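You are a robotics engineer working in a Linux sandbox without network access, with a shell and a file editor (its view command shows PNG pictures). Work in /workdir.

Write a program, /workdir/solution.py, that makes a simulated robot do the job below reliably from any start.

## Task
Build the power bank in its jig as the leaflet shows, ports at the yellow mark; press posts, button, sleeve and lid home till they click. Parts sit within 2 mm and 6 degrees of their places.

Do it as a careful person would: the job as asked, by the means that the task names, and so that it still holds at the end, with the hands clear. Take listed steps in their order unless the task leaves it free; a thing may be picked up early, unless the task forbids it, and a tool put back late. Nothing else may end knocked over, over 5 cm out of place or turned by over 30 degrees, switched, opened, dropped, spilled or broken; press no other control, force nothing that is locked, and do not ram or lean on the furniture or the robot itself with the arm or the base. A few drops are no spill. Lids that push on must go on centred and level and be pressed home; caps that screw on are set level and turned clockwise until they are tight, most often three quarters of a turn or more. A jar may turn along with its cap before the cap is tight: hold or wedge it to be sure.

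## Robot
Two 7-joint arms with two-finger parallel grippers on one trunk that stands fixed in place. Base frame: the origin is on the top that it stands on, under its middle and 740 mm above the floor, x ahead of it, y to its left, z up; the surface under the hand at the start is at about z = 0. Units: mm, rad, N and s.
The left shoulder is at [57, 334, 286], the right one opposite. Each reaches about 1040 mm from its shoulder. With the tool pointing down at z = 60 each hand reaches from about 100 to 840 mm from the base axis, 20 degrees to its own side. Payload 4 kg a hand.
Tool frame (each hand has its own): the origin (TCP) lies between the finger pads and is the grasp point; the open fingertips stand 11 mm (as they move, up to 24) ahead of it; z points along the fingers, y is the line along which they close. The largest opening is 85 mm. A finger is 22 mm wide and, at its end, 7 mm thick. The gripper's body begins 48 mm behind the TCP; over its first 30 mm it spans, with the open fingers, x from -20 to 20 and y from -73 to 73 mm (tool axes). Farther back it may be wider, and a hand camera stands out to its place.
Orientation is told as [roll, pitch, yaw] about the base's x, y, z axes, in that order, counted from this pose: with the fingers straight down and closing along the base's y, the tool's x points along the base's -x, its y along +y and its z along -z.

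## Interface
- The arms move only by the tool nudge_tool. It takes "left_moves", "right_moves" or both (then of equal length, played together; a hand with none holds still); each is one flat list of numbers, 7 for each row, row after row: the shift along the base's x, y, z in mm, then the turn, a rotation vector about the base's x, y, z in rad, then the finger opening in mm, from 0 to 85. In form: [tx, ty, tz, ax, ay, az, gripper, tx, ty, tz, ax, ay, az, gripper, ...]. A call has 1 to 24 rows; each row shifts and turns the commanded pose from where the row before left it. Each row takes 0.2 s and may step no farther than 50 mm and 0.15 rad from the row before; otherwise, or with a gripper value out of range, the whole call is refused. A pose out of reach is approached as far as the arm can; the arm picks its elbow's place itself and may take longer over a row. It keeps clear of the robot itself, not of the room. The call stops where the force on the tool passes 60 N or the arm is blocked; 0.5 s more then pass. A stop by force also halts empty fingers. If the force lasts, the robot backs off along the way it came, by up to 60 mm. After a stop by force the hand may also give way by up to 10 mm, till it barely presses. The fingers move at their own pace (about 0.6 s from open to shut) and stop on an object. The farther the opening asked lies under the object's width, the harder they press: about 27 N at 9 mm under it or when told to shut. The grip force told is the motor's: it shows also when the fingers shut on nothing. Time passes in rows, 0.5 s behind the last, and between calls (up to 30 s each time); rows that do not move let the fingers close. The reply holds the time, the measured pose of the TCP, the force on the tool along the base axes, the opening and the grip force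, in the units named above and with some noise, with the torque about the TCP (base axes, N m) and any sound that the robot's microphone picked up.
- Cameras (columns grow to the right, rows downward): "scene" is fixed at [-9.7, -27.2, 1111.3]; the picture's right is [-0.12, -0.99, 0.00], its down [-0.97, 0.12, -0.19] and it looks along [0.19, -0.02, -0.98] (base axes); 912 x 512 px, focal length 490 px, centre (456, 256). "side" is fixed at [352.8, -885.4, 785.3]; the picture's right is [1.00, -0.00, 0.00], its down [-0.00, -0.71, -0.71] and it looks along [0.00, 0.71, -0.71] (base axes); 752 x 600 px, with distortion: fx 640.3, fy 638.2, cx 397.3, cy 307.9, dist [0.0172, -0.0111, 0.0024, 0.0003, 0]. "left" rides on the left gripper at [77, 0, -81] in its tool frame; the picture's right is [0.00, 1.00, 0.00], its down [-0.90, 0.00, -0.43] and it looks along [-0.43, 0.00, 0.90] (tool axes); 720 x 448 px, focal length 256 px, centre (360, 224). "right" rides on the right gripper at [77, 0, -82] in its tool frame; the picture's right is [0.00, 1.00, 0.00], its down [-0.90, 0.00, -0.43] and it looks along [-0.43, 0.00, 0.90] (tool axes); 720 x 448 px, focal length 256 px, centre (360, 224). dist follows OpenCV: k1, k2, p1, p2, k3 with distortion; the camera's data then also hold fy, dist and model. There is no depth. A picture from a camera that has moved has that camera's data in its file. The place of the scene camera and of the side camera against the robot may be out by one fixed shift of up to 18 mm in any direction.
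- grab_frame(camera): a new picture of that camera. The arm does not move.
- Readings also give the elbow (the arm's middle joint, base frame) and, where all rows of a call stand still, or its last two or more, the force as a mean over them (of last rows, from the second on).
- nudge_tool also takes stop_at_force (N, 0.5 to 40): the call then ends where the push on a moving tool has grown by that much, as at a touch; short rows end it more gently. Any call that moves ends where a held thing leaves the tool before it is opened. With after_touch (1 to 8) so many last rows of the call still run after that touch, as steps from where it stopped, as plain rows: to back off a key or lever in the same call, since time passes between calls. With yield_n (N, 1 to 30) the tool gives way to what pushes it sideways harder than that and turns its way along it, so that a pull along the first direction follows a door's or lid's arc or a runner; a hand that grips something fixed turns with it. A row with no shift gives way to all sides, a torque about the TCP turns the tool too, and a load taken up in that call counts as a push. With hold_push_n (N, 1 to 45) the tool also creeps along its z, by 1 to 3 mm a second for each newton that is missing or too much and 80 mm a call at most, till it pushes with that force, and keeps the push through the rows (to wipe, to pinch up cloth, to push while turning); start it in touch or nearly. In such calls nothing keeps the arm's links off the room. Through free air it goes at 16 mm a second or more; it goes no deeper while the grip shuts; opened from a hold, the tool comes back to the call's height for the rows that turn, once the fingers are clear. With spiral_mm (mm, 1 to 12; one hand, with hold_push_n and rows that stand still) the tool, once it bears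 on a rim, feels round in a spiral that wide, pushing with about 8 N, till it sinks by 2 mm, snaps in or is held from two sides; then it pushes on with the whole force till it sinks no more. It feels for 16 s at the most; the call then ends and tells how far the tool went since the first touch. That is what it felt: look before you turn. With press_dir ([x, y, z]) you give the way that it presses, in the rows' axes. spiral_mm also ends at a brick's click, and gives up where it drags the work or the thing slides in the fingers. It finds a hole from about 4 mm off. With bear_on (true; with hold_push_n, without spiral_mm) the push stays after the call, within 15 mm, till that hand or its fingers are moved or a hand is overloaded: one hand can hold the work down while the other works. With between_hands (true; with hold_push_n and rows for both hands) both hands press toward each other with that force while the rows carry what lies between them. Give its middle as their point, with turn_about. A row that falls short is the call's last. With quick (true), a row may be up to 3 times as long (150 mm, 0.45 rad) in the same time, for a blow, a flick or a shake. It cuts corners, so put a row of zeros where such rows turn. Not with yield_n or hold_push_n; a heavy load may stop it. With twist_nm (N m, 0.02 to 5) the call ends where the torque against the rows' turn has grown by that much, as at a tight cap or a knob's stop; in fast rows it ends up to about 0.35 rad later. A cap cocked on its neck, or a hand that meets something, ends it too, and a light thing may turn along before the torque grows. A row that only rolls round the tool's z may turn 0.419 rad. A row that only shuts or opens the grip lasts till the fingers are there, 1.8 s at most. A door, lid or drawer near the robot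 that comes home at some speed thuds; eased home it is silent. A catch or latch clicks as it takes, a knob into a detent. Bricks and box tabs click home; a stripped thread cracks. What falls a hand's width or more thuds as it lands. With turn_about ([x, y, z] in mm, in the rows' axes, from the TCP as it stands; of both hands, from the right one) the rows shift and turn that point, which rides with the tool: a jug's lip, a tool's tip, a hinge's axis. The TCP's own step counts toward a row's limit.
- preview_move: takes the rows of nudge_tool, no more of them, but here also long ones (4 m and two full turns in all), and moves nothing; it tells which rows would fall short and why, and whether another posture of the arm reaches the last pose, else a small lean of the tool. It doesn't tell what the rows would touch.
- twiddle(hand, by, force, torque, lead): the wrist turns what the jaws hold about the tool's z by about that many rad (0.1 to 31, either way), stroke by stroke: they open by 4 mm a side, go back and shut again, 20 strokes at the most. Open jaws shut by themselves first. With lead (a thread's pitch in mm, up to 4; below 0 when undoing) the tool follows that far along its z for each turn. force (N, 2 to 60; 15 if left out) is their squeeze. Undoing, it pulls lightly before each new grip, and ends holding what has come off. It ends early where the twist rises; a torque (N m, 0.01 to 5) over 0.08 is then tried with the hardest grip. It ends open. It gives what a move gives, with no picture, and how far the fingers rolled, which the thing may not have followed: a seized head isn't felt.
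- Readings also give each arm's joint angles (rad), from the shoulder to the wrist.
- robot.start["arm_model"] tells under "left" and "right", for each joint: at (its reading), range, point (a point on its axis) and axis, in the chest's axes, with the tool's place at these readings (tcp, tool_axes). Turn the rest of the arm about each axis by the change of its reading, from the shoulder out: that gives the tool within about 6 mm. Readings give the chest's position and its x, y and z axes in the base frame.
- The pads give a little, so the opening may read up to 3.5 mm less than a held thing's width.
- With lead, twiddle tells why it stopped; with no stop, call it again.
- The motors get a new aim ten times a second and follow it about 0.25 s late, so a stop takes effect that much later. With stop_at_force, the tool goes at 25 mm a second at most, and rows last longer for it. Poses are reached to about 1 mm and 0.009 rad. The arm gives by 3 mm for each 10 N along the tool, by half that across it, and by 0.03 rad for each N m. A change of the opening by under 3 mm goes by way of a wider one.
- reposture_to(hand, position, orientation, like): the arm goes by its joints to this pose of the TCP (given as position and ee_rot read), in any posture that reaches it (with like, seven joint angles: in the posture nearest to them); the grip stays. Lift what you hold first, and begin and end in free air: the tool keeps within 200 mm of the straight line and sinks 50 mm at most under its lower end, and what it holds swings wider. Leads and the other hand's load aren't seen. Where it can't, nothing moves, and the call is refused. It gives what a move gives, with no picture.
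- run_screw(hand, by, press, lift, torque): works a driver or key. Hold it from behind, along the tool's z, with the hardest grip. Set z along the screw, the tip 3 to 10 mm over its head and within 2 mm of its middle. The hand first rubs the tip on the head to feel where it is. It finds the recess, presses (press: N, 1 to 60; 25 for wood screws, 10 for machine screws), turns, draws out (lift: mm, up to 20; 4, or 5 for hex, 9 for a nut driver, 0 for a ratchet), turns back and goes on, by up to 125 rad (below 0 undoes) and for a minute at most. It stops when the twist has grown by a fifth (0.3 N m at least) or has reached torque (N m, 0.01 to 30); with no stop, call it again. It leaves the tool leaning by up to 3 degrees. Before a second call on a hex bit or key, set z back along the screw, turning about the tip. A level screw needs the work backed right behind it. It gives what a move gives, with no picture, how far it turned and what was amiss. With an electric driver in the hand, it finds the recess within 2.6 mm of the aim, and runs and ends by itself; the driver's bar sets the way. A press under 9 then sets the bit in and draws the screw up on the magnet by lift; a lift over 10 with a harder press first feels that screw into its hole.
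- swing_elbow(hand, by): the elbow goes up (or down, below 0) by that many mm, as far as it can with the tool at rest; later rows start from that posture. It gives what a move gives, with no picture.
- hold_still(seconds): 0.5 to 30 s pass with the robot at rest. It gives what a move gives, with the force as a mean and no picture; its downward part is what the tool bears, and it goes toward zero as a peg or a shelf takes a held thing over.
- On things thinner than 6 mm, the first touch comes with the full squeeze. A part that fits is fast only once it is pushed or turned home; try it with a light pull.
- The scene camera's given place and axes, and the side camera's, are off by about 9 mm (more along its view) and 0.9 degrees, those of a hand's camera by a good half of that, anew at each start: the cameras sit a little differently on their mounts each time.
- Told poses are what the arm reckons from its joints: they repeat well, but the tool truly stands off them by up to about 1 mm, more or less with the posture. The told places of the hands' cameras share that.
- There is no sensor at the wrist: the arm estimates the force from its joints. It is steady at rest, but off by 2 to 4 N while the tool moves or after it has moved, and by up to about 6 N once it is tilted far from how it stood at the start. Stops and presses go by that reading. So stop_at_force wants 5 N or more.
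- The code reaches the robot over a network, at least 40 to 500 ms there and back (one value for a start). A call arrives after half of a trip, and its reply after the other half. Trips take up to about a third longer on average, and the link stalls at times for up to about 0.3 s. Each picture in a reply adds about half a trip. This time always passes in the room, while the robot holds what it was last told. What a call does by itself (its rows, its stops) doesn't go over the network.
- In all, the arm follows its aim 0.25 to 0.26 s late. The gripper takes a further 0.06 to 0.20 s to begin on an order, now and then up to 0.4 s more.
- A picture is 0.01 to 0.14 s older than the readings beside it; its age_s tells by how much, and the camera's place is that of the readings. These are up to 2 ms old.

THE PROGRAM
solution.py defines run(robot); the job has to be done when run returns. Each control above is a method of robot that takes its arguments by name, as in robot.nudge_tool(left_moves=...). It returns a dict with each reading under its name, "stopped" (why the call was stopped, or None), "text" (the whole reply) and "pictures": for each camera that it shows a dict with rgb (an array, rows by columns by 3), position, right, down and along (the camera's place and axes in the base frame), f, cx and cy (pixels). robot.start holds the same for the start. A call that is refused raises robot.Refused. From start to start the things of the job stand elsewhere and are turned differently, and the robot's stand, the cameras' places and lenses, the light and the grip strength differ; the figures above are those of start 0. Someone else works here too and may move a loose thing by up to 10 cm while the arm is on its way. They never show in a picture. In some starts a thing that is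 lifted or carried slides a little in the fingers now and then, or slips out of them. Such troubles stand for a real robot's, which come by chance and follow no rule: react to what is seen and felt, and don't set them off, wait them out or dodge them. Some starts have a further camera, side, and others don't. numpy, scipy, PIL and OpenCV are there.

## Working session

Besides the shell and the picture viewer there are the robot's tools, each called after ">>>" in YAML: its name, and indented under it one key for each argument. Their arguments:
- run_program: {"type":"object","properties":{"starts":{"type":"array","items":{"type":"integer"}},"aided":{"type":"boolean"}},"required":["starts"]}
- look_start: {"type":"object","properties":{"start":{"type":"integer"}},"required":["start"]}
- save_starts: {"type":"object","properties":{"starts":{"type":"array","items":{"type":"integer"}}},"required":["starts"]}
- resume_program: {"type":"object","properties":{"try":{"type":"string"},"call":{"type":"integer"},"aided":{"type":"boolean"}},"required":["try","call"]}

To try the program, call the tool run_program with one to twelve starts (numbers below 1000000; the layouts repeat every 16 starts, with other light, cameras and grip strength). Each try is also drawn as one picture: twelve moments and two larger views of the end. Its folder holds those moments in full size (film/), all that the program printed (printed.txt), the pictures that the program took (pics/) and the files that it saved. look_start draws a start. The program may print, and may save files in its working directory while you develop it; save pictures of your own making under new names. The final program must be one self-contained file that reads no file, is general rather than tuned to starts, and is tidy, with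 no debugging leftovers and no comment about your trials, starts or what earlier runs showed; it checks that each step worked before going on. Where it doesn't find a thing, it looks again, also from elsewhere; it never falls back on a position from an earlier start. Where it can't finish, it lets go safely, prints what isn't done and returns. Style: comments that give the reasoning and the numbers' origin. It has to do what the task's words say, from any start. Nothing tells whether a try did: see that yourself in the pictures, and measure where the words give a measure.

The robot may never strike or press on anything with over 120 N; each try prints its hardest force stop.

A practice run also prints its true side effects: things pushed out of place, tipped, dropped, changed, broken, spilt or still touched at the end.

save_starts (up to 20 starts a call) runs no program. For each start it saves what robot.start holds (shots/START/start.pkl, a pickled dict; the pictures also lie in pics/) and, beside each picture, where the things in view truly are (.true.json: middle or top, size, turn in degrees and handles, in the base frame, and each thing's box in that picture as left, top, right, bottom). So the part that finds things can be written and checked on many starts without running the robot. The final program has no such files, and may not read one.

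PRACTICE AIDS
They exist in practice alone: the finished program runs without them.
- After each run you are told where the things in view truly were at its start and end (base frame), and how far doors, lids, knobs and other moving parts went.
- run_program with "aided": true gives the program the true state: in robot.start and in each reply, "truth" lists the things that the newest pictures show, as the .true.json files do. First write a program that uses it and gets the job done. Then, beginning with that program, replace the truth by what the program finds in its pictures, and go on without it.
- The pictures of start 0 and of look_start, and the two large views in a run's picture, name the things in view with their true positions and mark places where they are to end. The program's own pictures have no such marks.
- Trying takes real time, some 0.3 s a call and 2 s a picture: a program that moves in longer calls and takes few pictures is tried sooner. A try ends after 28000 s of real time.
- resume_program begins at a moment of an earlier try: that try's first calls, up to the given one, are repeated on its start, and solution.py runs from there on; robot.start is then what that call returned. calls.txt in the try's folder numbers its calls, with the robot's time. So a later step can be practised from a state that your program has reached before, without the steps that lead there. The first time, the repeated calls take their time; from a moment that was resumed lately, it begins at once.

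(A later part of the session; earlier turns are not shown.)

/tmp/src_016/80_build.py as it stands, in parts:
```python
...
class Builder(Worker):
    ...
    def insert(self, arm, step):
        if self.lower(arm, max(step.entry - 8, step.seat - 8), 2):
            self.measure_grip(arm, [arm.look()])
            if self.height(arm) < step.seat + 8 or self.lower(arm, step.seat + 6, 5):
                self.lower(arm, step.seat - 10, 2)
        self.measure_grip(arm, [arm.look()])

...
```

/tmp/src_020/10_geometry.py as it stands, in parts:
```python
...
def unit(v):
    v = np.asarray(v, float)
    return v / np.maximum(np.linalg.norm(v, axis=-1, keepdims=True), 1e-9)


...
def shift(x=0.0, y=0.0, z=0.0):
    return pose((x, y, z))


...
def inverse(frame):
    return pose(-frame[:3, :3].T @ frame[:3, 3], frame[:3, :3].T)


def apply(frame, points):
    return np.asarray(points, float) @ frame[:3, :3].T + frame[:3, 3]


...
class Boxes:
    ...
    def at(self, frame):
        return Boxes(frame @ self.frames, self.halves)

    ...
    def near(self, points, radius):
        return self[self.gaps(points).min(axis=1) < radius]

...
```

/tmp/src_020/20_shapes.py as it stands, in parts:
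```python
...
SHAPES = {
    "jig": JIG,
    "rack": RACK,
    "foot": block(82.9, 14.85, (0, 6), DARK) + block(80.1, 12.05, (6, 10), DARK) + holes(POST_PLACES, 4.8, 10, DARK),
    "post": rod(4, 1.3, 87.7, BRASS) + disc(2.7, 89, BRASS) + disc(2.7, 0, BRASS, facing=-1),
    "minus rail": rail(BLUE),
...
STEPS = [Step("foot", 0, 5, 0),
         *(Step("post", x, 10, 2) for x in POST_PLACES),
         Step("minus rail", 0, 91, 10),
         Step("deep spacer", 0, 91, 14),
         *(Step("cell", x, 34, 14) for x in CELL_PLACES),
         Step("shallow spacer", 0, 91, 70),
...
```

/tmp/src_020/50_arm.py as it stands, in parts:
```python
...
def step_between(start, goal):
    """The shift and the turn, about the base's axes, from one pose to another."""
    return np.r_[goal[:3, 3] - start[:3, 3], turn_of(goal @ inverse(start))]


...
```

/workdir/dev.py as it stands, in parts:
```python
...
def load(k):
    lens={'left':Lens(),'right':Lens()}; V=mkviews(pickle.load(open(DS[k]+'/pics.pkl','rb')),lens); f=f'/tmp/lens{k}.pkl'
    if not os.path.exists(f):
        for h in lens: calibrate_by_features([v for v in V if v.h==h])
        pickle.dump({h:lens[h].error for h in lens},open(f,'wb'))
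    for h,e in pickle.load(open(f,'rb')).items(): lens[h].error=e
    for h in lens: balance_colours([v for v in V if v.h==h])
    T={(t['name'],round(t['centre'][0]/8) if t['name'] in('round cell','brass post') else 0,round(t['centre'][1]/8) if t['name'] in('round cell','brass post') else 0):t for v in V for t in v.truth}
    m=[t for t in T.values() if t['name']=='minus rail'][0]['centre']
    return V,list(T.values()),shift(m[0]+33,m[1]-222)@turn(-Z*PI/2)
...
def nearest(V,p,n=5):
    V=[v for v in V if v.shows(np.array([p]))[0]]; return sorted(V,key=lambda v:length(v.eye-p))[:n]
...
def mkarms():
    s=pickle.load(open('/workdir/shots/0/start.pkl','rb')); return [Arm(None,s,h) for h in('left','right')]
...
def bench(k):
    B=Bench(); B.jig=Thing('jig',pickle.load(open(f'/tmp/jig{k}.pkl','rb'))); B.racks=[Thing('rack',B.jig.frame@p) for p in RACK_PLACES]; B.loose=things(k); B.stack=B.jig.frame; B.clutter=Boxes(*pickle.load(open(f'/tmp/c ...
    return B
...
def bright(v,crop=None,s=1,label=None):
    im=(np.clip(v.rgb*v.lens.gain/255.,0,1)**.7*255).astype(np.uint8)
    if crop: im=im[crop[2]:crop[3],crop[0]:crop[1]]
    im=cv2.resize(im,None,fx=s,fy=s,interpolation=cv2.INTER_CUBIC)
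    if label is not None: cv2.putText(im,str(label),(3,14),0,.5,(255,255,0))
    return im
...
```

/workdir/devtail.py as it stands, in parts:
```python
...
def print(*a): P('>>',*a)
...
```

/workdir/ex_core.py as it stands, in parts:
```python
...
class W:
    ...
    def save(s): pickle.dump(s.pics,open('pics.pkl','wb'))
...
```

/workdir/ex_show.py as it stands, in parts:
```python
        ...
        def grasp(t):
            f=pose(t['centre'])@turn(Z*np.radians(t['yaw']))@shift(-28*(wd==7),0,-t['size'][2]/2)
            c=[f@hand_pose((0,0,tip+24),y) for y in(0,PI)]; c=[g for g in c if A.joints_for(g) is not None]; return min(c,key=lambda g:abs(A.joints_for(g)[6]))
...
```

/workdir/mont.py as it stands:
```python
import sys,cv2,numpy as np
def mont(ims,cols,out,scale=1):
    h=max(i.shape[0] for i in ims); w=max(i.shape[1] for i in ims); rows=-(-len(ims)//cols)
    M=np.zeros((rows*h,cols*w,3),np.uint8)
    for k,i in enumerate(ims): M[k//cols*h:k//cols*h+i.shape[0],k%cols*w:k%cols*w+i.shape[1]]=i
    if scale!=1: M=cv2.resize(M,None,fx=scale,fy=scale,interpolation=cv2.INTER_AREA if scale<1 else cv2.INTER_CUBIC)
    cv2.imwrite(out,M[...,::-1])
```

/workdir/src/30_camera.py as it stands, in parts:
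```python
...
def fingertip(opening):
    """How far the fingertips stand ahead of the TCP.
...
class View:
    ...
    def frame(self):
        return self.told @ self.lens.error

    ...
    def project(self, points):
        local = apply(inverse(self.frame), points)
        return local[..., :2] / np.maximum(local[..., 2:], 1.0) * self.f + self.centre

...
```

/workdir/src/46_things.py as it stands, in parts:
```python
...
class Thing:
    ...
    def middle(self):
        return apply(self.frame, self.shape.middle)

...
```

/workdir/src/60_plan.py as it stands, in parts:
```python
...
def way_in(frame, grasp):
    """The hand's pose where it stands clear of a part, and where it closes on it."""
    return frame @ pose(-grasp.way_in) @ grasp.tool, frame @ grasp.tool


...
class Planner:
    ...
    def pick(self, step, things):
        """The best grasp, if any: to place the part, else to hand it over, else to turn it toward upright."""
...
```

View /workdir/runs/027_start102/film.png

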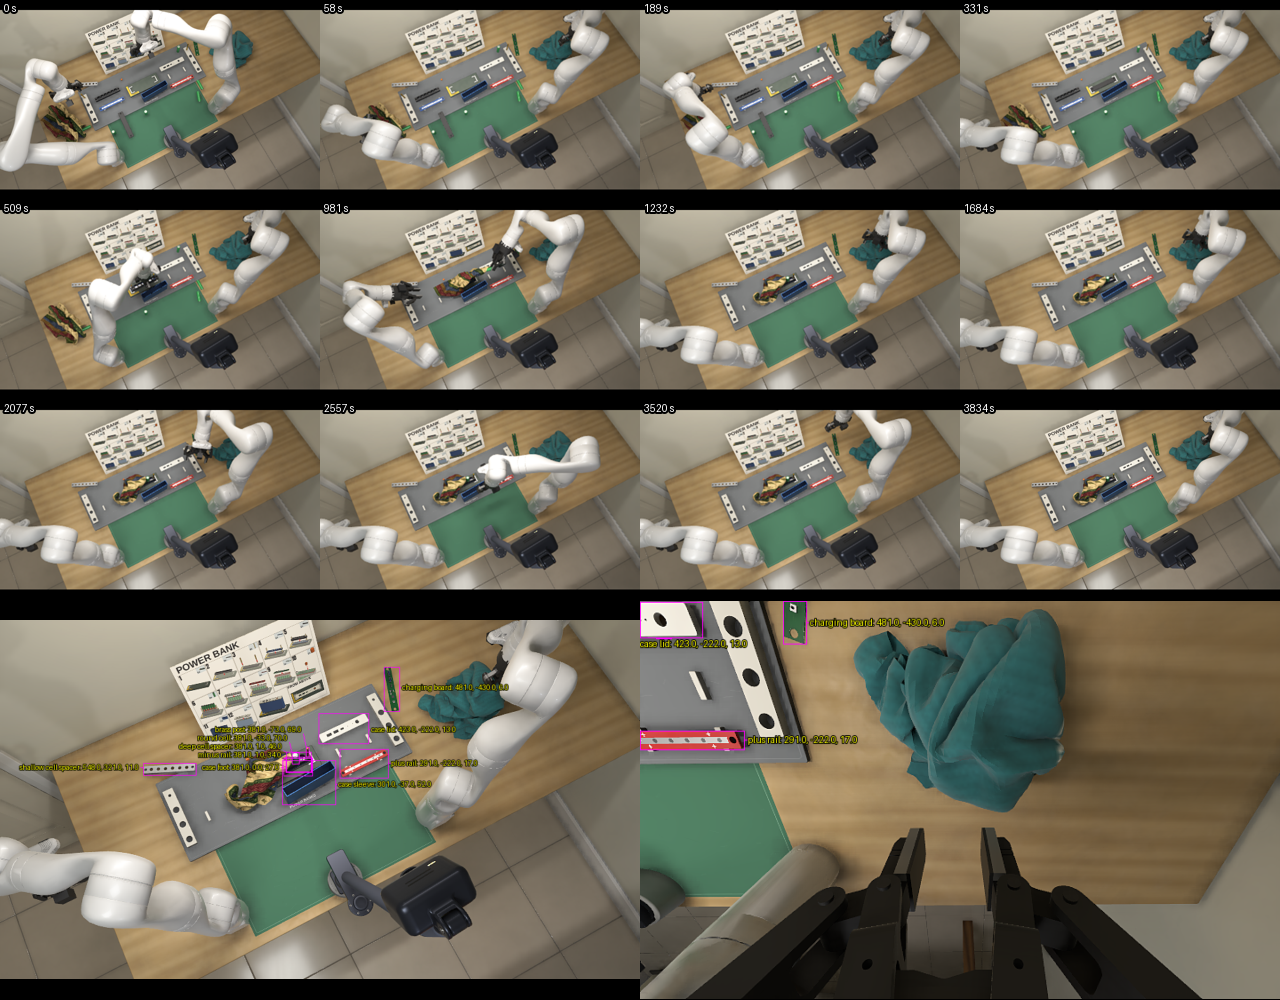

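```bash
cd /workdir; ls runs/027_start102 runs/027_start102/film; ls runs/027_start102/pics | wc -l; ls runs/027_start102/pics | head -8; ls runs/027_start102/pics | tail -4; cat runs/027_start102/pics/$(ls runs/027_start102/pics | grep json | sed -n 20p); head -c 1500 runs/027_start102/calls.txt; grep -n "left the tool" runs/027_start10[25]/calls.txt | cut -c1-300
```

```text
runs/027_start102:
calls.txt
film
film.png
pics
printed.txt
solution.py

runs/027_start102/film:
00_0s.png
01_58s.png
02_189s.png
03_331s.png
04_509s.png
05_981s.png
06_1232s.png
07_1684s.png
08_2077s.png
09_2557s.png
10_3520s.png
11_3834s.png
1326
000_left.json
000_left.png
000_right.json
000_right.png
000_scene.json
000_scene.png
000_side.json
000_side.png
997_right.json
997_right.png
999_right.json
999_right.png
{"position": [266.1, -267.9, 355.0], "right": [0.5642, 0.8256, 0.0005], "down": [0.8247, -0.5635, 0.0492], "along": [0.0409, -0.0274, -0.9988], "f": 255.7, "cx": 360.0, "cy": 224.0, "age_s": 0.118}1 0.8 s nudge_tool
2 6.1 s reposture_to
3 13.2 s reposture_to
4 13.3 s grab_frame
5 15.8 s reposture_to
6 15.9 s grab_frame
7 17.6 s reposture_to
8 17.6 s grab_frame
9 22.8 s reposture_to
10 22.9 s grab_frame
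11 25.1 s reposture_to
12 25.2 s grab_frame
13 30.0 s reposture_to
14 30.2 s grab_frame
15 32.6 s reposture_to
16 32.7 s grab_frame
17 35.1 s reposture_to
18 35.2 s grab_frame
19 41.3 s reposture_to
20 41.4 s grab_frame
21 44.0 s reposture_to
22 44.2 s grab_frame
23 51.6 s reposture_to
24 51.7 s grab_frame
25 53.2 s reposture_to
26 53.4 s grab_frame
27 56.1 s reposture_to
28 56.2 s grab_frame
29 58.1 s nudge_tool
30 62.2 s reposture_to
31 66.8 s reposture_to
32 66.9 s grab_frame
33 69.4 s reposture_to
34 69.5 s grab_frame
35 71.2 s reposture_to
36 71.3 s grab_frame
37 76.5 s reposture_to
38 76.7 s grab_frame
39 78.8 s reposture_to
40 78.9 s grab_frame
41 83.7 s reposture_to
42 83.9 s grab_frame
43 86.3 s reposture_to
44 86.4 s grab_frame
45 88.6 s reposture_to
46 88.7 s grab_frame
47 94.8 s reposture_to
48 95.0 s grab_frame
49 97.4 s reposture_to
50 97.5 s grab_frame
51 105.0 s reposture_to
52 105.1 s grab_frame
53 106.6 s reposture_to
54 106.7 s grab_frame
55 109.4 s reposture_to
56 109.5 s grab_frame
57 140.4 s nudge_tool
58 144.5 s reposture_to
59 149.3 s reposture_to
60 149.5 s grab_frame
61 152.1 s reposture_to
62 152.2 s grab_frame
63 154.0 s reposture_to
64 154.1 s grab_frame
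65 159.4 s reposture_to
66 159.5 s grab_frame
67 161.8 s reposture_to
68 161.9 s grab_fra
```

```bash
cd /workdir; awk '$2>760 && $2<1060' runs/027_start102/calls.txt | awk '{printf "%s:%s:%s ", $1,$2,substr($4,1,4)}'; echo; ls runs/027_start102/pics | grep png | awk -F_ '$1>480 && $1<640' | tr '\n' ' '
```

```text
441:761.3:nudg 442:762.3:nudg 443:764.3:nudg 444:765.7:nudg 445:765.8:grab 446:771.1:repo 447:771.2:grab 448:772.7:nudg 449:778.4:repo 450:783.5:repo 451:784.6:nudg 452:784.7:grab 453:786.1:nudg 454:786.2:grab 455:787.1:nudg 456:789.5:nudg 457:790.8:nudg 458:792.1:nudg 459:793.1:nudg 460:794.3:nudg 461:795.7:nudg 462:795.9:grab 463:803.9:repo 464:810.0:repo 465:816.0:repo 466:817.0:nudg 467:817.1:grab 468:818.4:nudg 469:818.5:grab 470:819.6:nudg 471:819.7:grab 472:823.5:nudg 473:823.7:grab 474:824.6:nudg 475:825.9:nudg 476:827.0:nudg 477:828.3:nudg 478:829.5:nudg 479:831.3:nudg 480:833.7:nudg 481:834.9:nudg 482:836.1:nudg 483:837.1:nudg 484:843.9:repo 485:847.7:repo 486:848.7:nudg 487:848.8:grab 488:849.9:nudg 489:851.9:nudg 490:852.0:grab 491:852.9:nudg 492:854.9:nudg 493:856.1:nudg 494:857.6:nudg 495:858.7:nudg 496:859.7:nudg 497:861.7:nudg 498:863.1:nudg 499:863.2:grab 500:868.0:repo 501:868.1:grab 502:869.2:nudg 503:874.9:repo 504:880.0:repo 505:881.1:nudg 506:881.2:grab 507:882.5:nudg 508:882.6:grab 509:883.5:nudg 510:885.9:nudg 511:887.2:nudg 512:888.2:nudg 513:889.2:nudg 514:890.4:nudg 515:891.8:nudg 516:891.9:grab 517:899.9:repo 518:906.0:repo 519:911.9:repo 520:913.0:nudg 521:913.1:grab 522:914.4:nudg 523:914.5:grab 524:915.6:nudg 525:915.8:grab 526:919.5:nudg 527:919.7:grab 528:920.6:nudg 529:921.8:nudg 530:923.6:nudg 531:926.1:nudg 532:927.3:nudg 533:928.5:nudg 534:929.5:nudg 535:935.9:repo 536:942.1:repo 537:948.0:repo 538:949.0:nudg 539:949.1:grab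 540:950.2:nudg 541:952.1:nudg 542:952.2:grab 543:953.1:nudg 544:955.2:nudg 545:956.4:nudg 546:957.6:nudg 547:963.3:nudg 548:964.3:nudg 549:966.3:nudg 550:968.3:nudg 551:969.8:nudg 552:969.9:grab 553:974.0:repo 554:974.2:grab 555:975.3:nudg 556:981.0:repo 557:986.1:repo 558:987.1:nudg 559:987.2:grab 560:988.7:nudg 561:988.8:grab 562:989.7:nudg 563:992.1:nudg 564:993.3:nudg 565:995.5:nudg 566:996.5:nudg 567:997.6:nudg 568:998.8:nudg 569:998.9:grab 570:999.9:grab 571:1000.9:grab 572:1010.1:repo 573:1011.5:nudg 574:1012.9:nudg 575:1014.3:nudg 576:1015.7:nudg 577:1017.1:nudg 578:1018.5:nudg 579:1020.0:nudg 580:1021.4:nudg 581:1022.8:nudg 582:1024.2:nudg 583:1025.6:nudg 584:1026.4:nudg 585:1031.9:nudg 586:1033.9:nudg 587:1035.1:nudg 588:1036.7:nudg 589:1038.7:nudg 590:1040.0:nudg 591:1041.0:nudg 592:1041.1:grab 593:1042.6:nudg 594:1047.4:repo 595:1047.5:grab 596:1051.6:repo 597:1051.8:grab 598:1059.7:repo 599:1059.8:grab 
488_right.png 490_right.png 495_left.png 497_left.png 506_left.png 511_left.png 513_left.png 515_left.png 517_left.png 532_right.png 535_right.png 544_right.png 546_right.png 552_left.png 554_left.png 562_left.png 567_left.png 569_left.png 571_left.png 573_left.png 586_right.png 589_right.png 599_right.png 601_right.png 607_left.png 609_left.png 617_left.png 618_left.png 619_left.png 
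```

View /workdir/runs/027_start105/film.png

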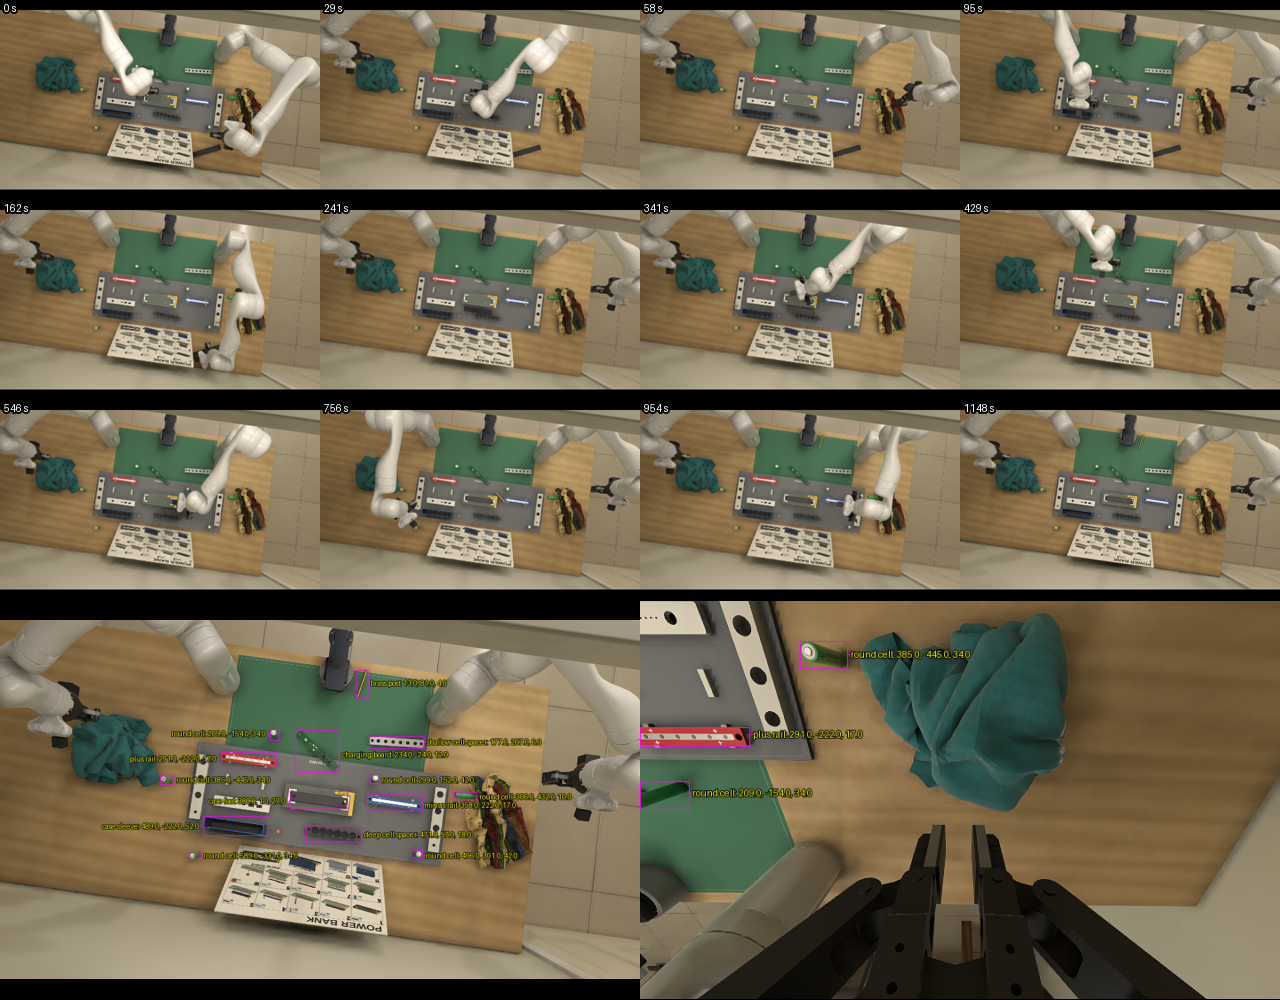

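```bash
cd /workdir; cat > /tmp/v.py <<'E'
import sys,json,numpy as np,cv2
from PIL import Image
d=sys.argv[1]; ims=[]
import glob
for n in sys.argv[2:]:
    f=glob.glob(f'/workdir/runs/{d}/pics/{int(n):03d}_*.png')[0]; im=np.array(Image.open(f).convert('RGB')); im=((im/255.)**.7*255).astype(np.uint8); j=json.load(open(f[:-3]+'json')); cv2.putText(im,f.split('/')[-1]+str(j['position']),(3,14),0,.5,(255,255,0)); ims.append(im)
if len(ims)%2: ims.append(0*ims[0])
Image.fromarray(np.vstack([np.hstack(ims[i:i+2]) for i in range(0,len(ims),2)])).save('/tmp/a.png')
E
for f in $(ls runs/027_start102/pics | grep json | awk -F_ '$1>580 && $1<720' | sort -n); do echo -n "$f $(cut -c14-36 runs/027_start102/pics/$f); "; done
```

```text
586_right.json [243.2, 289.7, 194.5], ; 589_right.json [291.0, 287.4, 89.2], "; 599_right.json [287.9, 217.2, 195.5], ; 601_right.json [313.8, -277.8, 268.9],; 607_left.json [295.4, 99.3, 242.8], "; 609_left.json [298.4, 28.0, 278.5], "; 617_left.json [283.9, -15.8, 274.4], ; 618_left.json [283.9, -15.8, 274.4], ; 619_left.json [283.9, -15.8, 274.4], ; 642_left.json [423.7, 102.0, 239.7], ; 645_left.json [381.9, 174.1, 285.2], ; 647_left.json [306.8, 254.5, 284.8], ; 649_left.json [456.2, 258.8, 285.4], ; 651_left.json [455.5, 99.2, 285.2], "; 653_left.json [306.4, 94.5, 285.4], "; 657_left.json [379.7, 380.1, 350.2], ; 659_left.json [412.7, 220.8, 328.7], ; 661_left.json [267.0, 267.7, 355.1], ; 663_left.json [299.6, 121.4, 338.5], ; 665_left.json [399.9, 28.1, 214.7], "; 667_left.json [437.2, 19.8, 204.6], "; 669_left.json [297.6, 90.0, 348.3], "; 671_left.json [489.3, 169.6, 324.5], ; 673_left.json [350.0, 18.7, 304.8], "; 675_left.json [429.3, 309.0, 340.4], ; 677_left.json [538.7, 390.0, 334.8], ; 679_left.json [416.0, 329.3, 330.6], ; 681_left.json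 [337.2, 589.8, 303.2], ; 685_right.json [379.2, -380.3, 350.5],; 688_right.json [413.1, -221.1, 328.6],; 690_right.json [266.4, -267.8, 355.2],; 692_right.json [298.7, -121.8, 338.2],; 694_right.json [399.0, -28.0, 214.9], ; 696_right.json [437.0, -19.9, 205.2], ; 698_right.json [298.0, -90.3, 348.3], ; 700_right.json [488.5, -170.5, 324.5],; 702_right.json [349.1, -19.1, 304.8], ; 704_right.json [429.1, -310.3, 340.4],; 706_right.json [538.8, -390.3, 334.8],; 708_right.json [415.6, -330.1, 331.3],; 710_right.json [337.0, -589.8, 302.9],; 715_left.json [345.0, 410.0, 365.0], ; 717_left.json [378.8, 251.0, 343.5], ; 719_left.json [231.5, 297.9, 369.5], ; 
```

```bash
cd /workdir; python /tmp/v.py 027_start102 586 589 599 601 607 609
```

```text
(no output)
```

View /tmp/a.png

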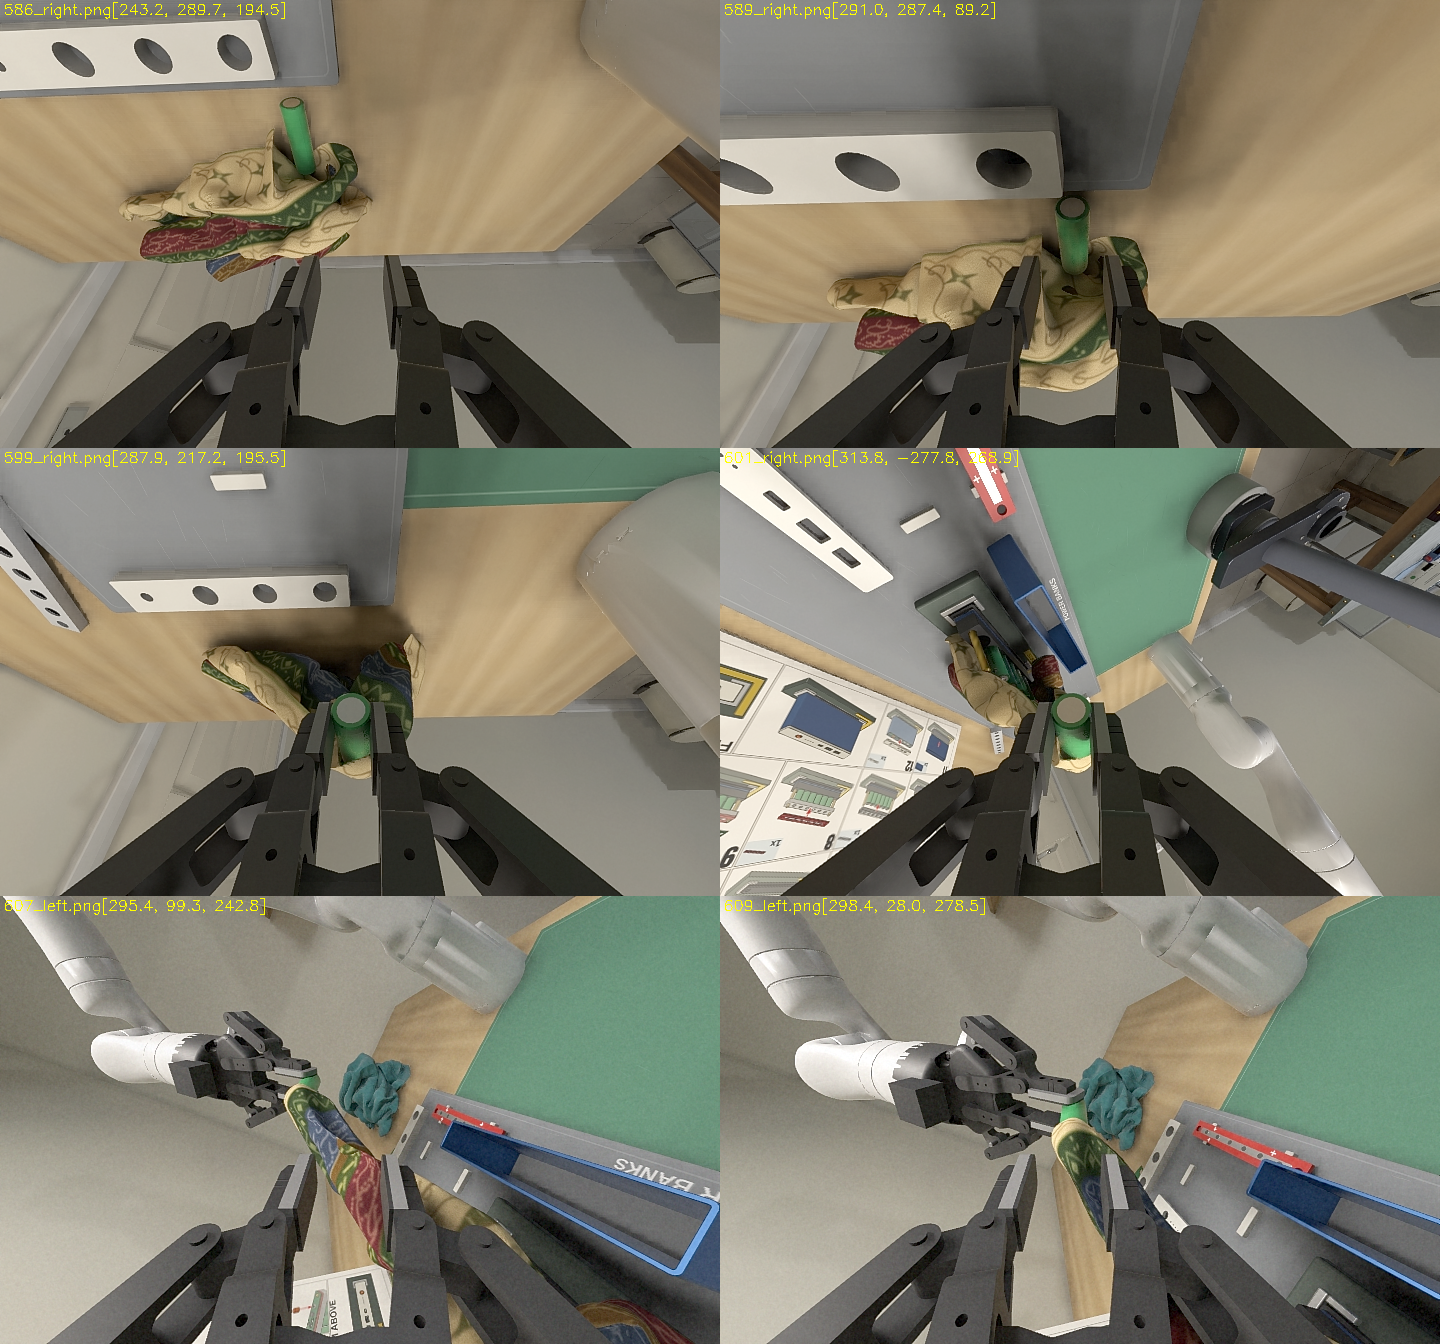

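```bash
cd /workdir; cat > /tmp/c.py <<'E'
import sys; sys.path.insert(0,'/workdir')
from dev import *
from PIL import Image
rows=[]
for k in (6,9,1,15):
    V,T,J=load(k); c=[t for t in T if t['name']=='round cell' and t['centre'][1]>390 and t['centre'][0]<420]
    for t in c[:1]:
        p=np.array(t['centre']); print(k,p,t['yaw'],t['tilt'],len(c)); ims=[]; s=4; w,h=480,320
        for v in nearest(V,p,3):
            c=(v.project(p)*s).astype(int); im=np.pad(bright(v,s=s),((h//2,h//2),(w//2,w//2),(0,0))); ims.append(im[c[1]:c[1]+h,c[0]:c[0]+w].copy()); cv2.putText(ims[-1],str(k),(3,14),0,.5,(255,255,0))
        rows.append(np.hstack(ims))
Image.fromarray(np.vstack(rows)).save('/tmp/a.png')
E
python /tmp/c.py; grep -l sidestep runs/*/log.txt; ls runs | tr '\n' ' '
```

```text
6 [293. 424.   9.] 178.0 90 1
9 [306. 432.  10.] -178.0 89 1
1 [322. 425.   9.] 179.0 90 1
15 [352. 422.   9.] 2.0 90 1
runs/018_start49/log.txt
runs/018_start54/log.txt
runs/018_start55/log.txt
runs/018_start63/log.txt
runs/025_start65/log.txt
runs/025_start74/log.txt
runs/025_start79/log.txt
002_start0 003_start0 005_start0 006_start2 006_start3 006_start6 006_start7 007_start13 007_start16 007_start17 007_start24 007_start25 007_start26 007_start27 007_start28 007_start30 007_start31 007_start4 007_start5 008_start10 008_start14 009_start14 010_start14 011_start14 011_start3 012_start14 012_start3 013_start3 013_start9 014_start11 014_start13 014_start4 015_start11 015_start13 016_start11 016_start13 016_start4 017_start11 017_start33 017_start34 017_start35 017_start37 017_start38 017_start39 017_start40 018_start49 018_start50 018_start51 018_start54 018_start55 018_start57 018_start63 019_start49 020_start52 020_start58 020_start59 020_start60 020_start61 020_start62 021_start62 022_start52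 023_start52 024_start52 025_start64 025_start65 025_start69 025_start70 025_start72 025_start73 025_start74 025_start79 026_start70 027_start102 027_start105 
```

View /tmp/a.png

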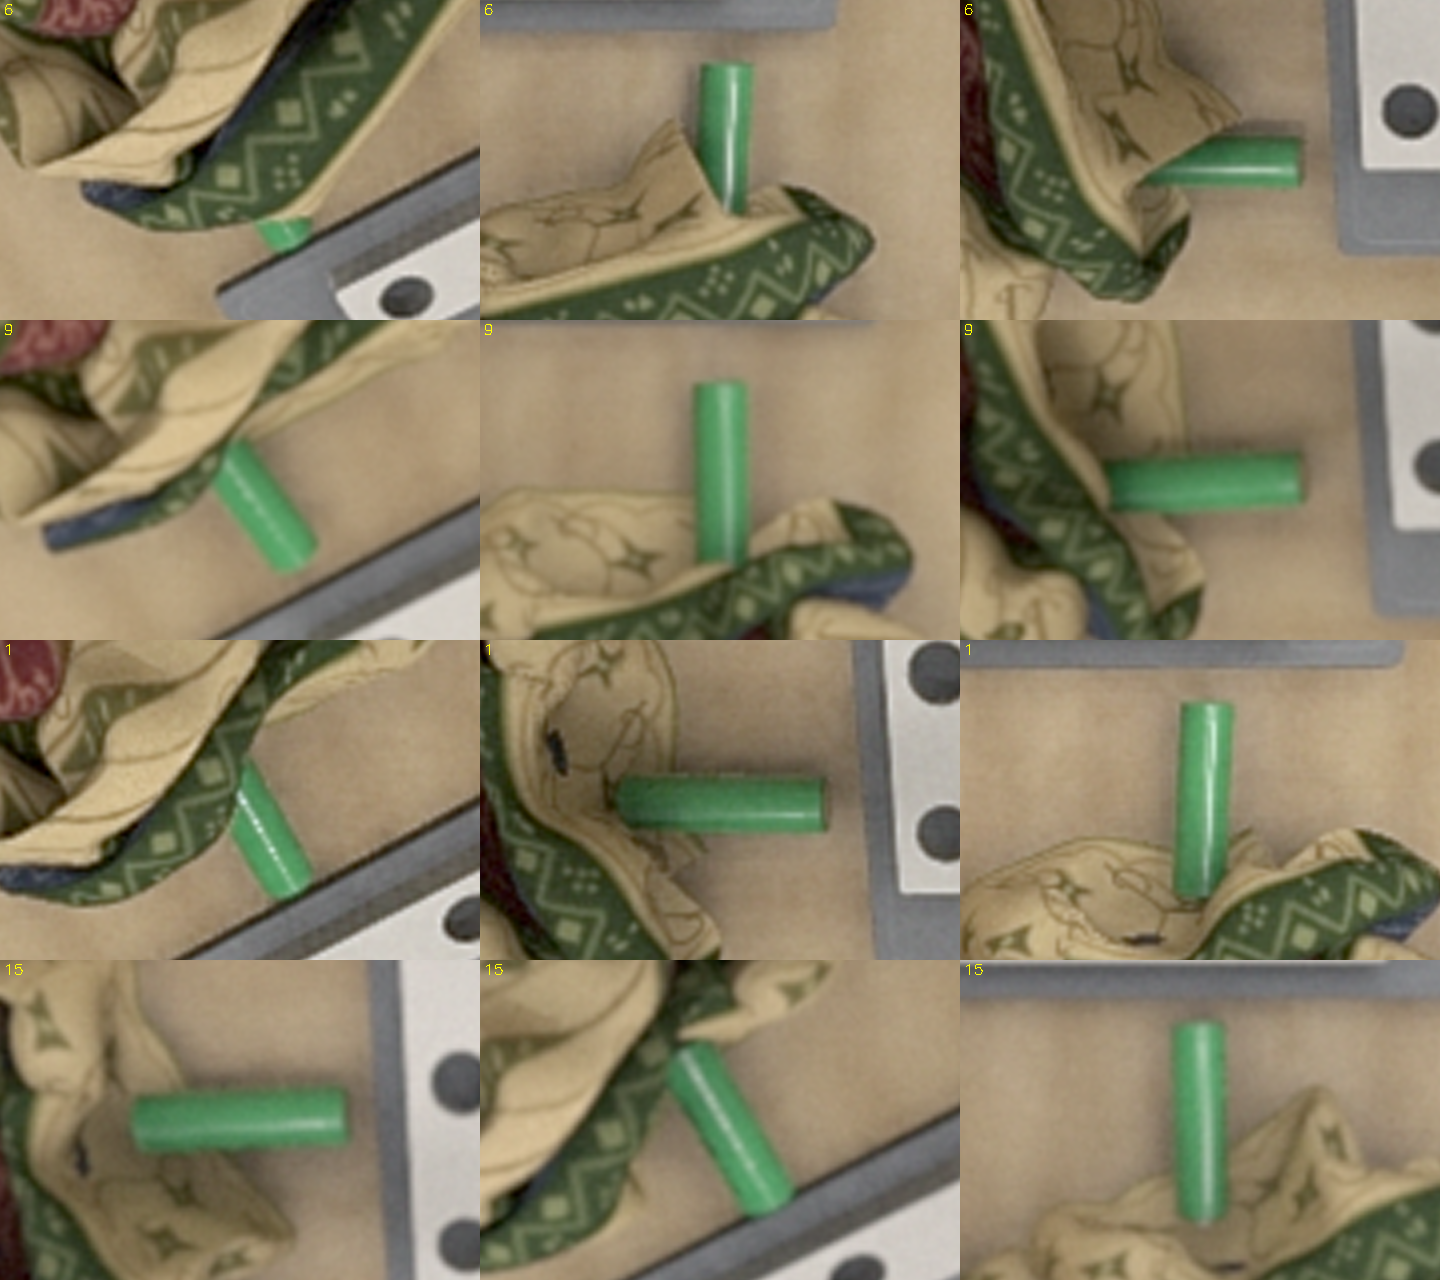

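```bash
cd /workdir; for r in 018_start54 018_start63 018_start55 025_start65 025_start79 017_start38 018_start57; do echo "## $r"; grep -n -B5 -A7 sidestep runs/$r/log.txt | cut -c1-150 | head -30; tail -2 runs/$r/log.txt | cut -c1-200; done 2>&1 | head -130
```

```text
## 018_start54
151-== cell 55  t=806 call=479 pic=136
152- pick right [293 424   7] c18.4 g2.8 o14 q0.65
153-  aim #136 [0.5 1.1 -2.4|51 -2 12] q0.68 truth 293 424 z-26-0 y178 t90
154-  aim #137 [-0.6 -1.0 2.2|2 0 -6] q0.61 truth 293 424 z-26-0 y178 t90
155-  side cell [-31   0] up 0.0 
156:  sidestep [-45.   0.   0.]
157-   !stop nudge_tool stopped in row 3 (right hand): the held thing left the tool; the commanded pose is now the measured one
158->> cell: the right hand did not get there (stopped in row 3 (right hand): the held thing left the tool; the commanded pose is now the measured one
159-  recover call 495 pic 138 [([247, 403, 94], 0.0)]
160-  on stack None
161-  side cell [0 0] up -0.0 
162-  found cell [261 425   9] [-0. -1. -0.] q0.62 truth 261 425 z-25--1 y178 t90
163-  search 2s, effort 1, missing {}
>> Not fitted: cell, shallow spacer, plus rail, board, button, sleeve, lid
end t=1091 real=1929 cpu=163
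## 018_start63
144-== cell 55  t=639 call=399 pic=104
145- pick left [351 422   9] c12.3 g2.8 o14 q0.68
146-  aim #104 [0.4 0.9 -1.2|11 0 -6] q0.73 truth 352 422 z-25--1 y2 t90
147-  aim #105 [0.1 0.3 -0.6|10 0 0] q0.71 truth 352 422 z-25--1 y2 t90
148-  side cell [-20   0] up 0.0 
149:  sidestep [ 31.82 -31.82   0.  ]
150-  grip #106 [-0.0 -0.2 -1.3|1 10 0] q0.79 w18.2  [-0.5 -0.3 -0.3]
151- handover [ 243 -109  236] [-0.44 -0.86 -0.26] call 415
152-  grip #107 [-0.0 0.1 -0.6|-2 6 0] q0.79 w18.2  [ 0.7 -0.7  0.3]
153-  aim #108 [-1.2 0.2 -0.8|6 2 -2] q0.61 truth 240 -137 z191-233 y49 t75
154-  aim #109 [-0.3 -0.2 -0.0|-1 1 7] q0.63 truth 241 -137 z191-233 y49 t75
155-  side cell [ 0 46] up 0.2 
156-  grip #110 [0.0 0.3 -1.1|-1 3 0] q0.56 w18.2 searched [ 0.   1.8 -0.2]
>> The power bank is built.
end t=1069 real=1467 cpu=117
## 018_start55
144-== cell 55  t=631 call=397 pic=106
145- pick left [122 427   8] c21.6 g2.0 o14 q0.72
146-  aim #106 [0.8 -1.0 0.4|-15 0 3] q0.77 truth 123 427 z-26-0 y-180 t90
147-  aim #107 [0.4 0.4 0.4|4 0 3] q0.73 truth 123 427 z-26-0 y-180 t90
148-  side cell [ 0 28] up 0.0 
149:  sidestep [-45.   0.   0.]
150-  grip #108 [0.1 0.2 -0.3|2 -8 0] q0.72 w18.0  [-0.6  0.1  1.2]
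151- handover [ 323 -120  235] [ 0.35 -0.25 -0.9 ] call 413
152-  grip #109 [-0.0 0.1 -0.1|0 4 0] q0.75 w18.0  [ 1.1  0.5 -1.4]
153-  aim #110 [0.0 0.8 0.0|-8 0 0] q0.65 truth 331 -128 z164-229 y80 t42
154-  aim #111 [-0.4 1.9 -0.9|-12 -3 -2] q0.72 truth 331 -128 z164-228 y80 t42
155-  side cell [ 0 69] up 0.8 
156-  grip #112 [-0.1 -0.2 -1.5|4 1 0] q0.69 w18.0  [-1.2 -0.   1.1]
>> The power bank is built.
end t=1015 real=1409 cpu=96
## 025_start65
247-== cell 55  t=1323 call=683 pic=179
248- pick left [322 424   8] c10.3 g4.2 o14 q0.57
249-  aim #179 [-0.3 -0.1 0.1|10 0 -2] q0.65 truth 322 425 z-24--2 y179 t90
250-  aim #180 [0.2 0.3 -0.4|4 0 1] q0.65 truth 322 425 z-24--2 y179 t90
251-  side cell [0 0] up -0.0 
252:  sidestep [ -1.75 -69.98   0.  ]
253-  grip #181 [0.1 -0.2 0.4|0 0 0] q0.86 w18.0  [0.8 0.1 0.1]
254- handover [ 235 -108  248] [ 0.47 -0.55 -0.69] call 700
255-  grip #182 [-0.1 0.2 -0.0|0 0 0] q0.82 w18.0  [-0.1 -0.9  0.5]
256-  aim #183 [0.3 0.3 0.2|4 1 -2] q0.83 truth 252 -135 z199-222 y-151 t92
257-  aim #184 [0.2 -0.3 -0.1|-2 0 -2] q0.82 truth 252 -135 z199-222 y-151 t92
258-  side cell [ 0 44] up -0.0 
259-  grip #185 [0.1 -0.4 -0.2|6 4 0] q0.74 w18.0  [ 0.6 -0.3 -0.8]
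>> The power bank is built.
end t=2298 real=3454 cpu=195
## 025_start79
169-== cell 11  t=989 call=493 pic=129
170- pick left [352 421   9] c11.1 g1.1 o13 q0.70
171-  aim #129 [0.1 -0.0 -1.9|19 0 1] q0.70 truth 353 422 z-25--1 y2 t90
172-  aim #130 [0.0 -0.2 1.1|-8 0 0] q0.66 truth 353 422 z-25--1 y2 t90
173-  side cell [-5  0] up 0.0 
174:  sidestep [  2.53 -69.95   0.  ]
175-  grip #131 [0.0 -0.4 -0.2|0 7 0] q0.80 w18.0  [ 0.1  0.4 -0.4]
176- handover [241 163 231] [-0.5  -0.71 -0.5 ] call 510
177-  grip #132 [-0.1 0.2 -0.1|0 0 0] q0.76 w18.0  [-0.1 -0.4  0.8]
178-  aim #133 [1.0 -0.7 -0.8|-8 -2 4] q0.67 truth 246 137 z185-240 y76 t60
179-  aim #134 [-0.3 -0.5 0.6|0 0 0] q0.74 truth 246 137 z185-240 y76 t60
180-  side cell [ 0 62] up 0.5 
181-  grip #135 [-0.2 -0.3 0.8|3 0 0] q0.74 w18.0  [ 0.5 -0.  -0.7]
STOPPED
end t=2493 real=3764 cpu=463
## 017_start38
>> Not fitted: cell, cell, cell, shallow spacer, plus rail, board, button, sleeve, lid
end t=1416 real=2359 cpu=292
## 018_start57
>> Not fitted: foot, post, post, minus rail, deep spacer, cell, cell, cell, cell, cell, cell, shallow spacer, plus rail, board, button, sleeve, lid
end t=466 real=1031 cpu=542
```

```bash
cd /workdir; python - <<'E'
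import numpy as np,cv2
from PIL import Image
ims=[]
for n,c in (('586_right',(300,140)),('589_right',(355,250)),('599_right',(355,270)),('601_right',(355,270)),('607_left',(310,200)),('609_left',(350,220))):
    im=np.array(Image.open(f'/workdir/runs/027_start102/pics/{n}.png').convert('RGB'))[c[1]-60:c[1]+60,c[0]-60:c[0]+60]
    ims.append(((cv2.resize(im,None,fx=4,fy=4,interpolation=cv2.INTER_CUBIC)/255.)**.7*255).astype(np.uint8))
Image.fromarray(np.vstack([np.hstack(ims[:3]),np.hstack(ims[3:])])).save('/tmp/a.png')
E
```

```text
(no output)
```

View /tmp/a.png

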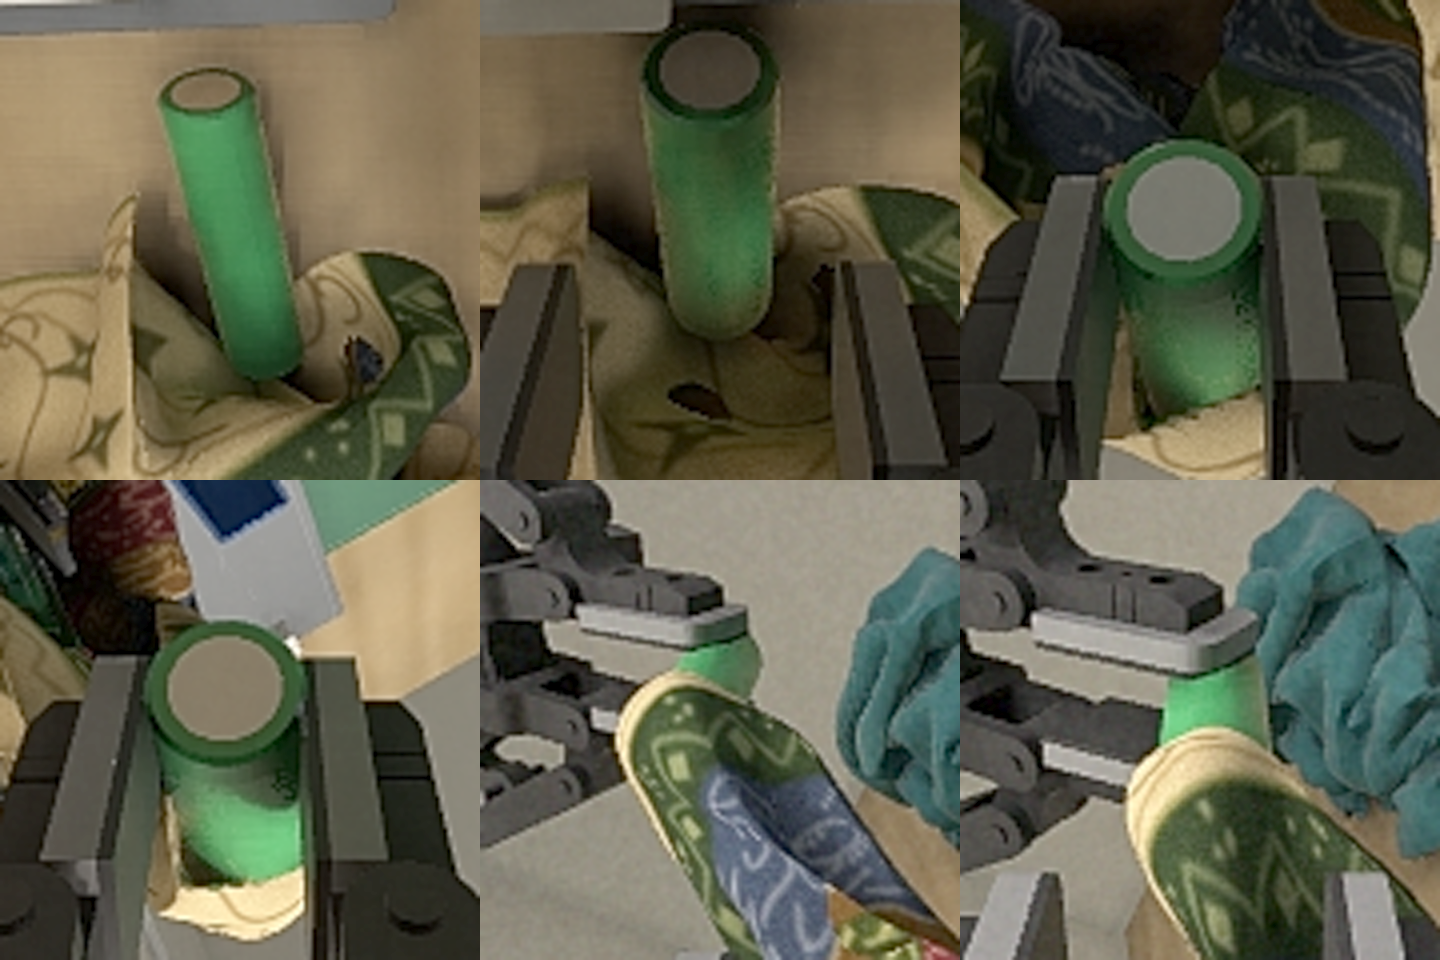

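```bash
cd /workdir; cat > t20.py <<'E'
from dev import *
import json
def ray(n,px):
    j=json.load(open(f'/workdir/runs/027_start102/pics/{n}.json')); return np.array(j['position']),unit(np.array(j['right'])*(px[0]-360)+np.array(j['down'])*(px[1]-224)+np.array(j['along'])*j['f'])
(a,u),(b,v)=ray('586_right',(273.7,128.5)),ray('589_right',(321.5,234.5)); s=np.linalg.lstsq(np.c_[u,-v],b-a,rcond=None)[0]; print('flap tip',a+u*s[0],b+v*s[1])
for k in (6,9,1,15,7):
    B=bench(k); A=mkarms(); PL=Planner(B,A); c=max([t for t in B.loose if t.kind=='cell'],key=lambda t:t.middle[1])
    B.loose=[t for t in B.loose if t is c or t.kind in[s.kind for s in STEPS[11:]]]
    for st in STEPS[:10]: B.built+=SHAPES[st.kind].at(shift(st.x,0,st.seat))
    print(k,c.middle,c.frame[:3,2],(B.clutter.near(c.middle,50).middles).astype(int).tolist())
    p=PL.pick(STEPS[10],[c]); cl=way_in(c.frame,p.grasp)[1]; print('  ',p.arm.name,p.cost,p.opening,'tip',apply(cl,Z*fingertip(18)),'z',cl[:3,2],'x',cl[:3,0])
    a=p.arm; a.aim=cl; a.held=c; a.grip=inverse(p.grasp.tool); a.readings[a.name+'_grip_width']=18; B.loose.remove(c)
    if hasattr(PL,'drawing_out'): print('  ',[step_between(cl,g) for g in PL.drawing_out(a)])
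E
python t20.py
```

```text
flap tip [315.64 410.86  11.98] [315.4  410.84  11.87]
6 [293.31 423.19   8.33] [ 0.03  1.   -0.02] [[290, 435, 65], [290, 440, 65], [300, 435, 60], [310, 430, 60], [315, 430, 55], [315, 430, 60], [320, 435, 55], [325, 440, 30], [325, 440, 35], [330, 440, 25], [330, 445, 30], [335, 445, 35]]
   right 9.076860210883485 32.0 tip [292.85 405.83   5.4 ] z [ 0.01  0.46 -0.89] x [-0.02 -0.89 -0.46]
9 [305.59 431.86   7.18] [-0.07  1.   -0.05] [[250, 450, 20], [255, 450, 30], [260, 455, 35], [265, 450, 35], [275, 455, 40], [275, 460, 40], [280, 470, 50], [290, 455, 45], [290, 460, 50], [295, 470, 50], [300, 455, 45], [300, 460, 50], [300, 465, 50], [305, 455, 45], [305, 465, 50], [310, 455, 40], [310, 460, 35], [310, 465, 50], [315, 465, 40], [320, 475, 50], [325, 465, 40], [325, 470, 45], [330, 470, 45], [330, 475, 45], [335, 465, 45], [335, 465, 50]]
   left 7.958919498960184 32.0 tip [307.11 409.42  -0.24] z [ 0.   -0.05 -1.  ] x [ 0.07 -1.    0.05]
1 [321.7  424.4   10.04] [ 0.02  1.   -0.01] [[300, 455, 60], [310, 445, 60], [315, 445, 55], [320, 450, 55], [320, 455, 50], [335, 465, 50], [365, 450, 15], [365, 455, 15], [370, 450, 15], [370, 450, 20]]
   left 6.6450793782994255 32.0 tip [321.29 407.06   6.99] z [ 0.01  0.47 -0.88] x [-0.02 -0.88 -0.47]
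15 [352.62 422.56   8.65] [-0.04  1.    0.01] [[310, 425, 20], [315, 420, 20], [320, 420, 15], [320, 430, 40], [320, 440, 45], [330, 460, 45], [340, 465, 15], [345, 465, 30], [345, 470, 20], [365, 455, 35], [370, 465, 40], [370, 470, 45], [375, 470, 40], [380, 460, 45], [380, 465, 40], [380, 465, 45], [380, 470, 35], [390, 465, 35], [400, 460, 15]]
   left 11.763794314553639 32.0 tip [353.34 405.28   5.3 ] z [-0.02  0.49 -0.87] x [ 0.04 -0.87 -0.49]
7 [123.18 426.88   9.33] [0.   1.   0.01] []
   left 21.723013715667207 32.0 tip [123.17 421.53  13.56] z [-0.   -0.47 -0.88] x [ 0.    0.88 -0.47]
```

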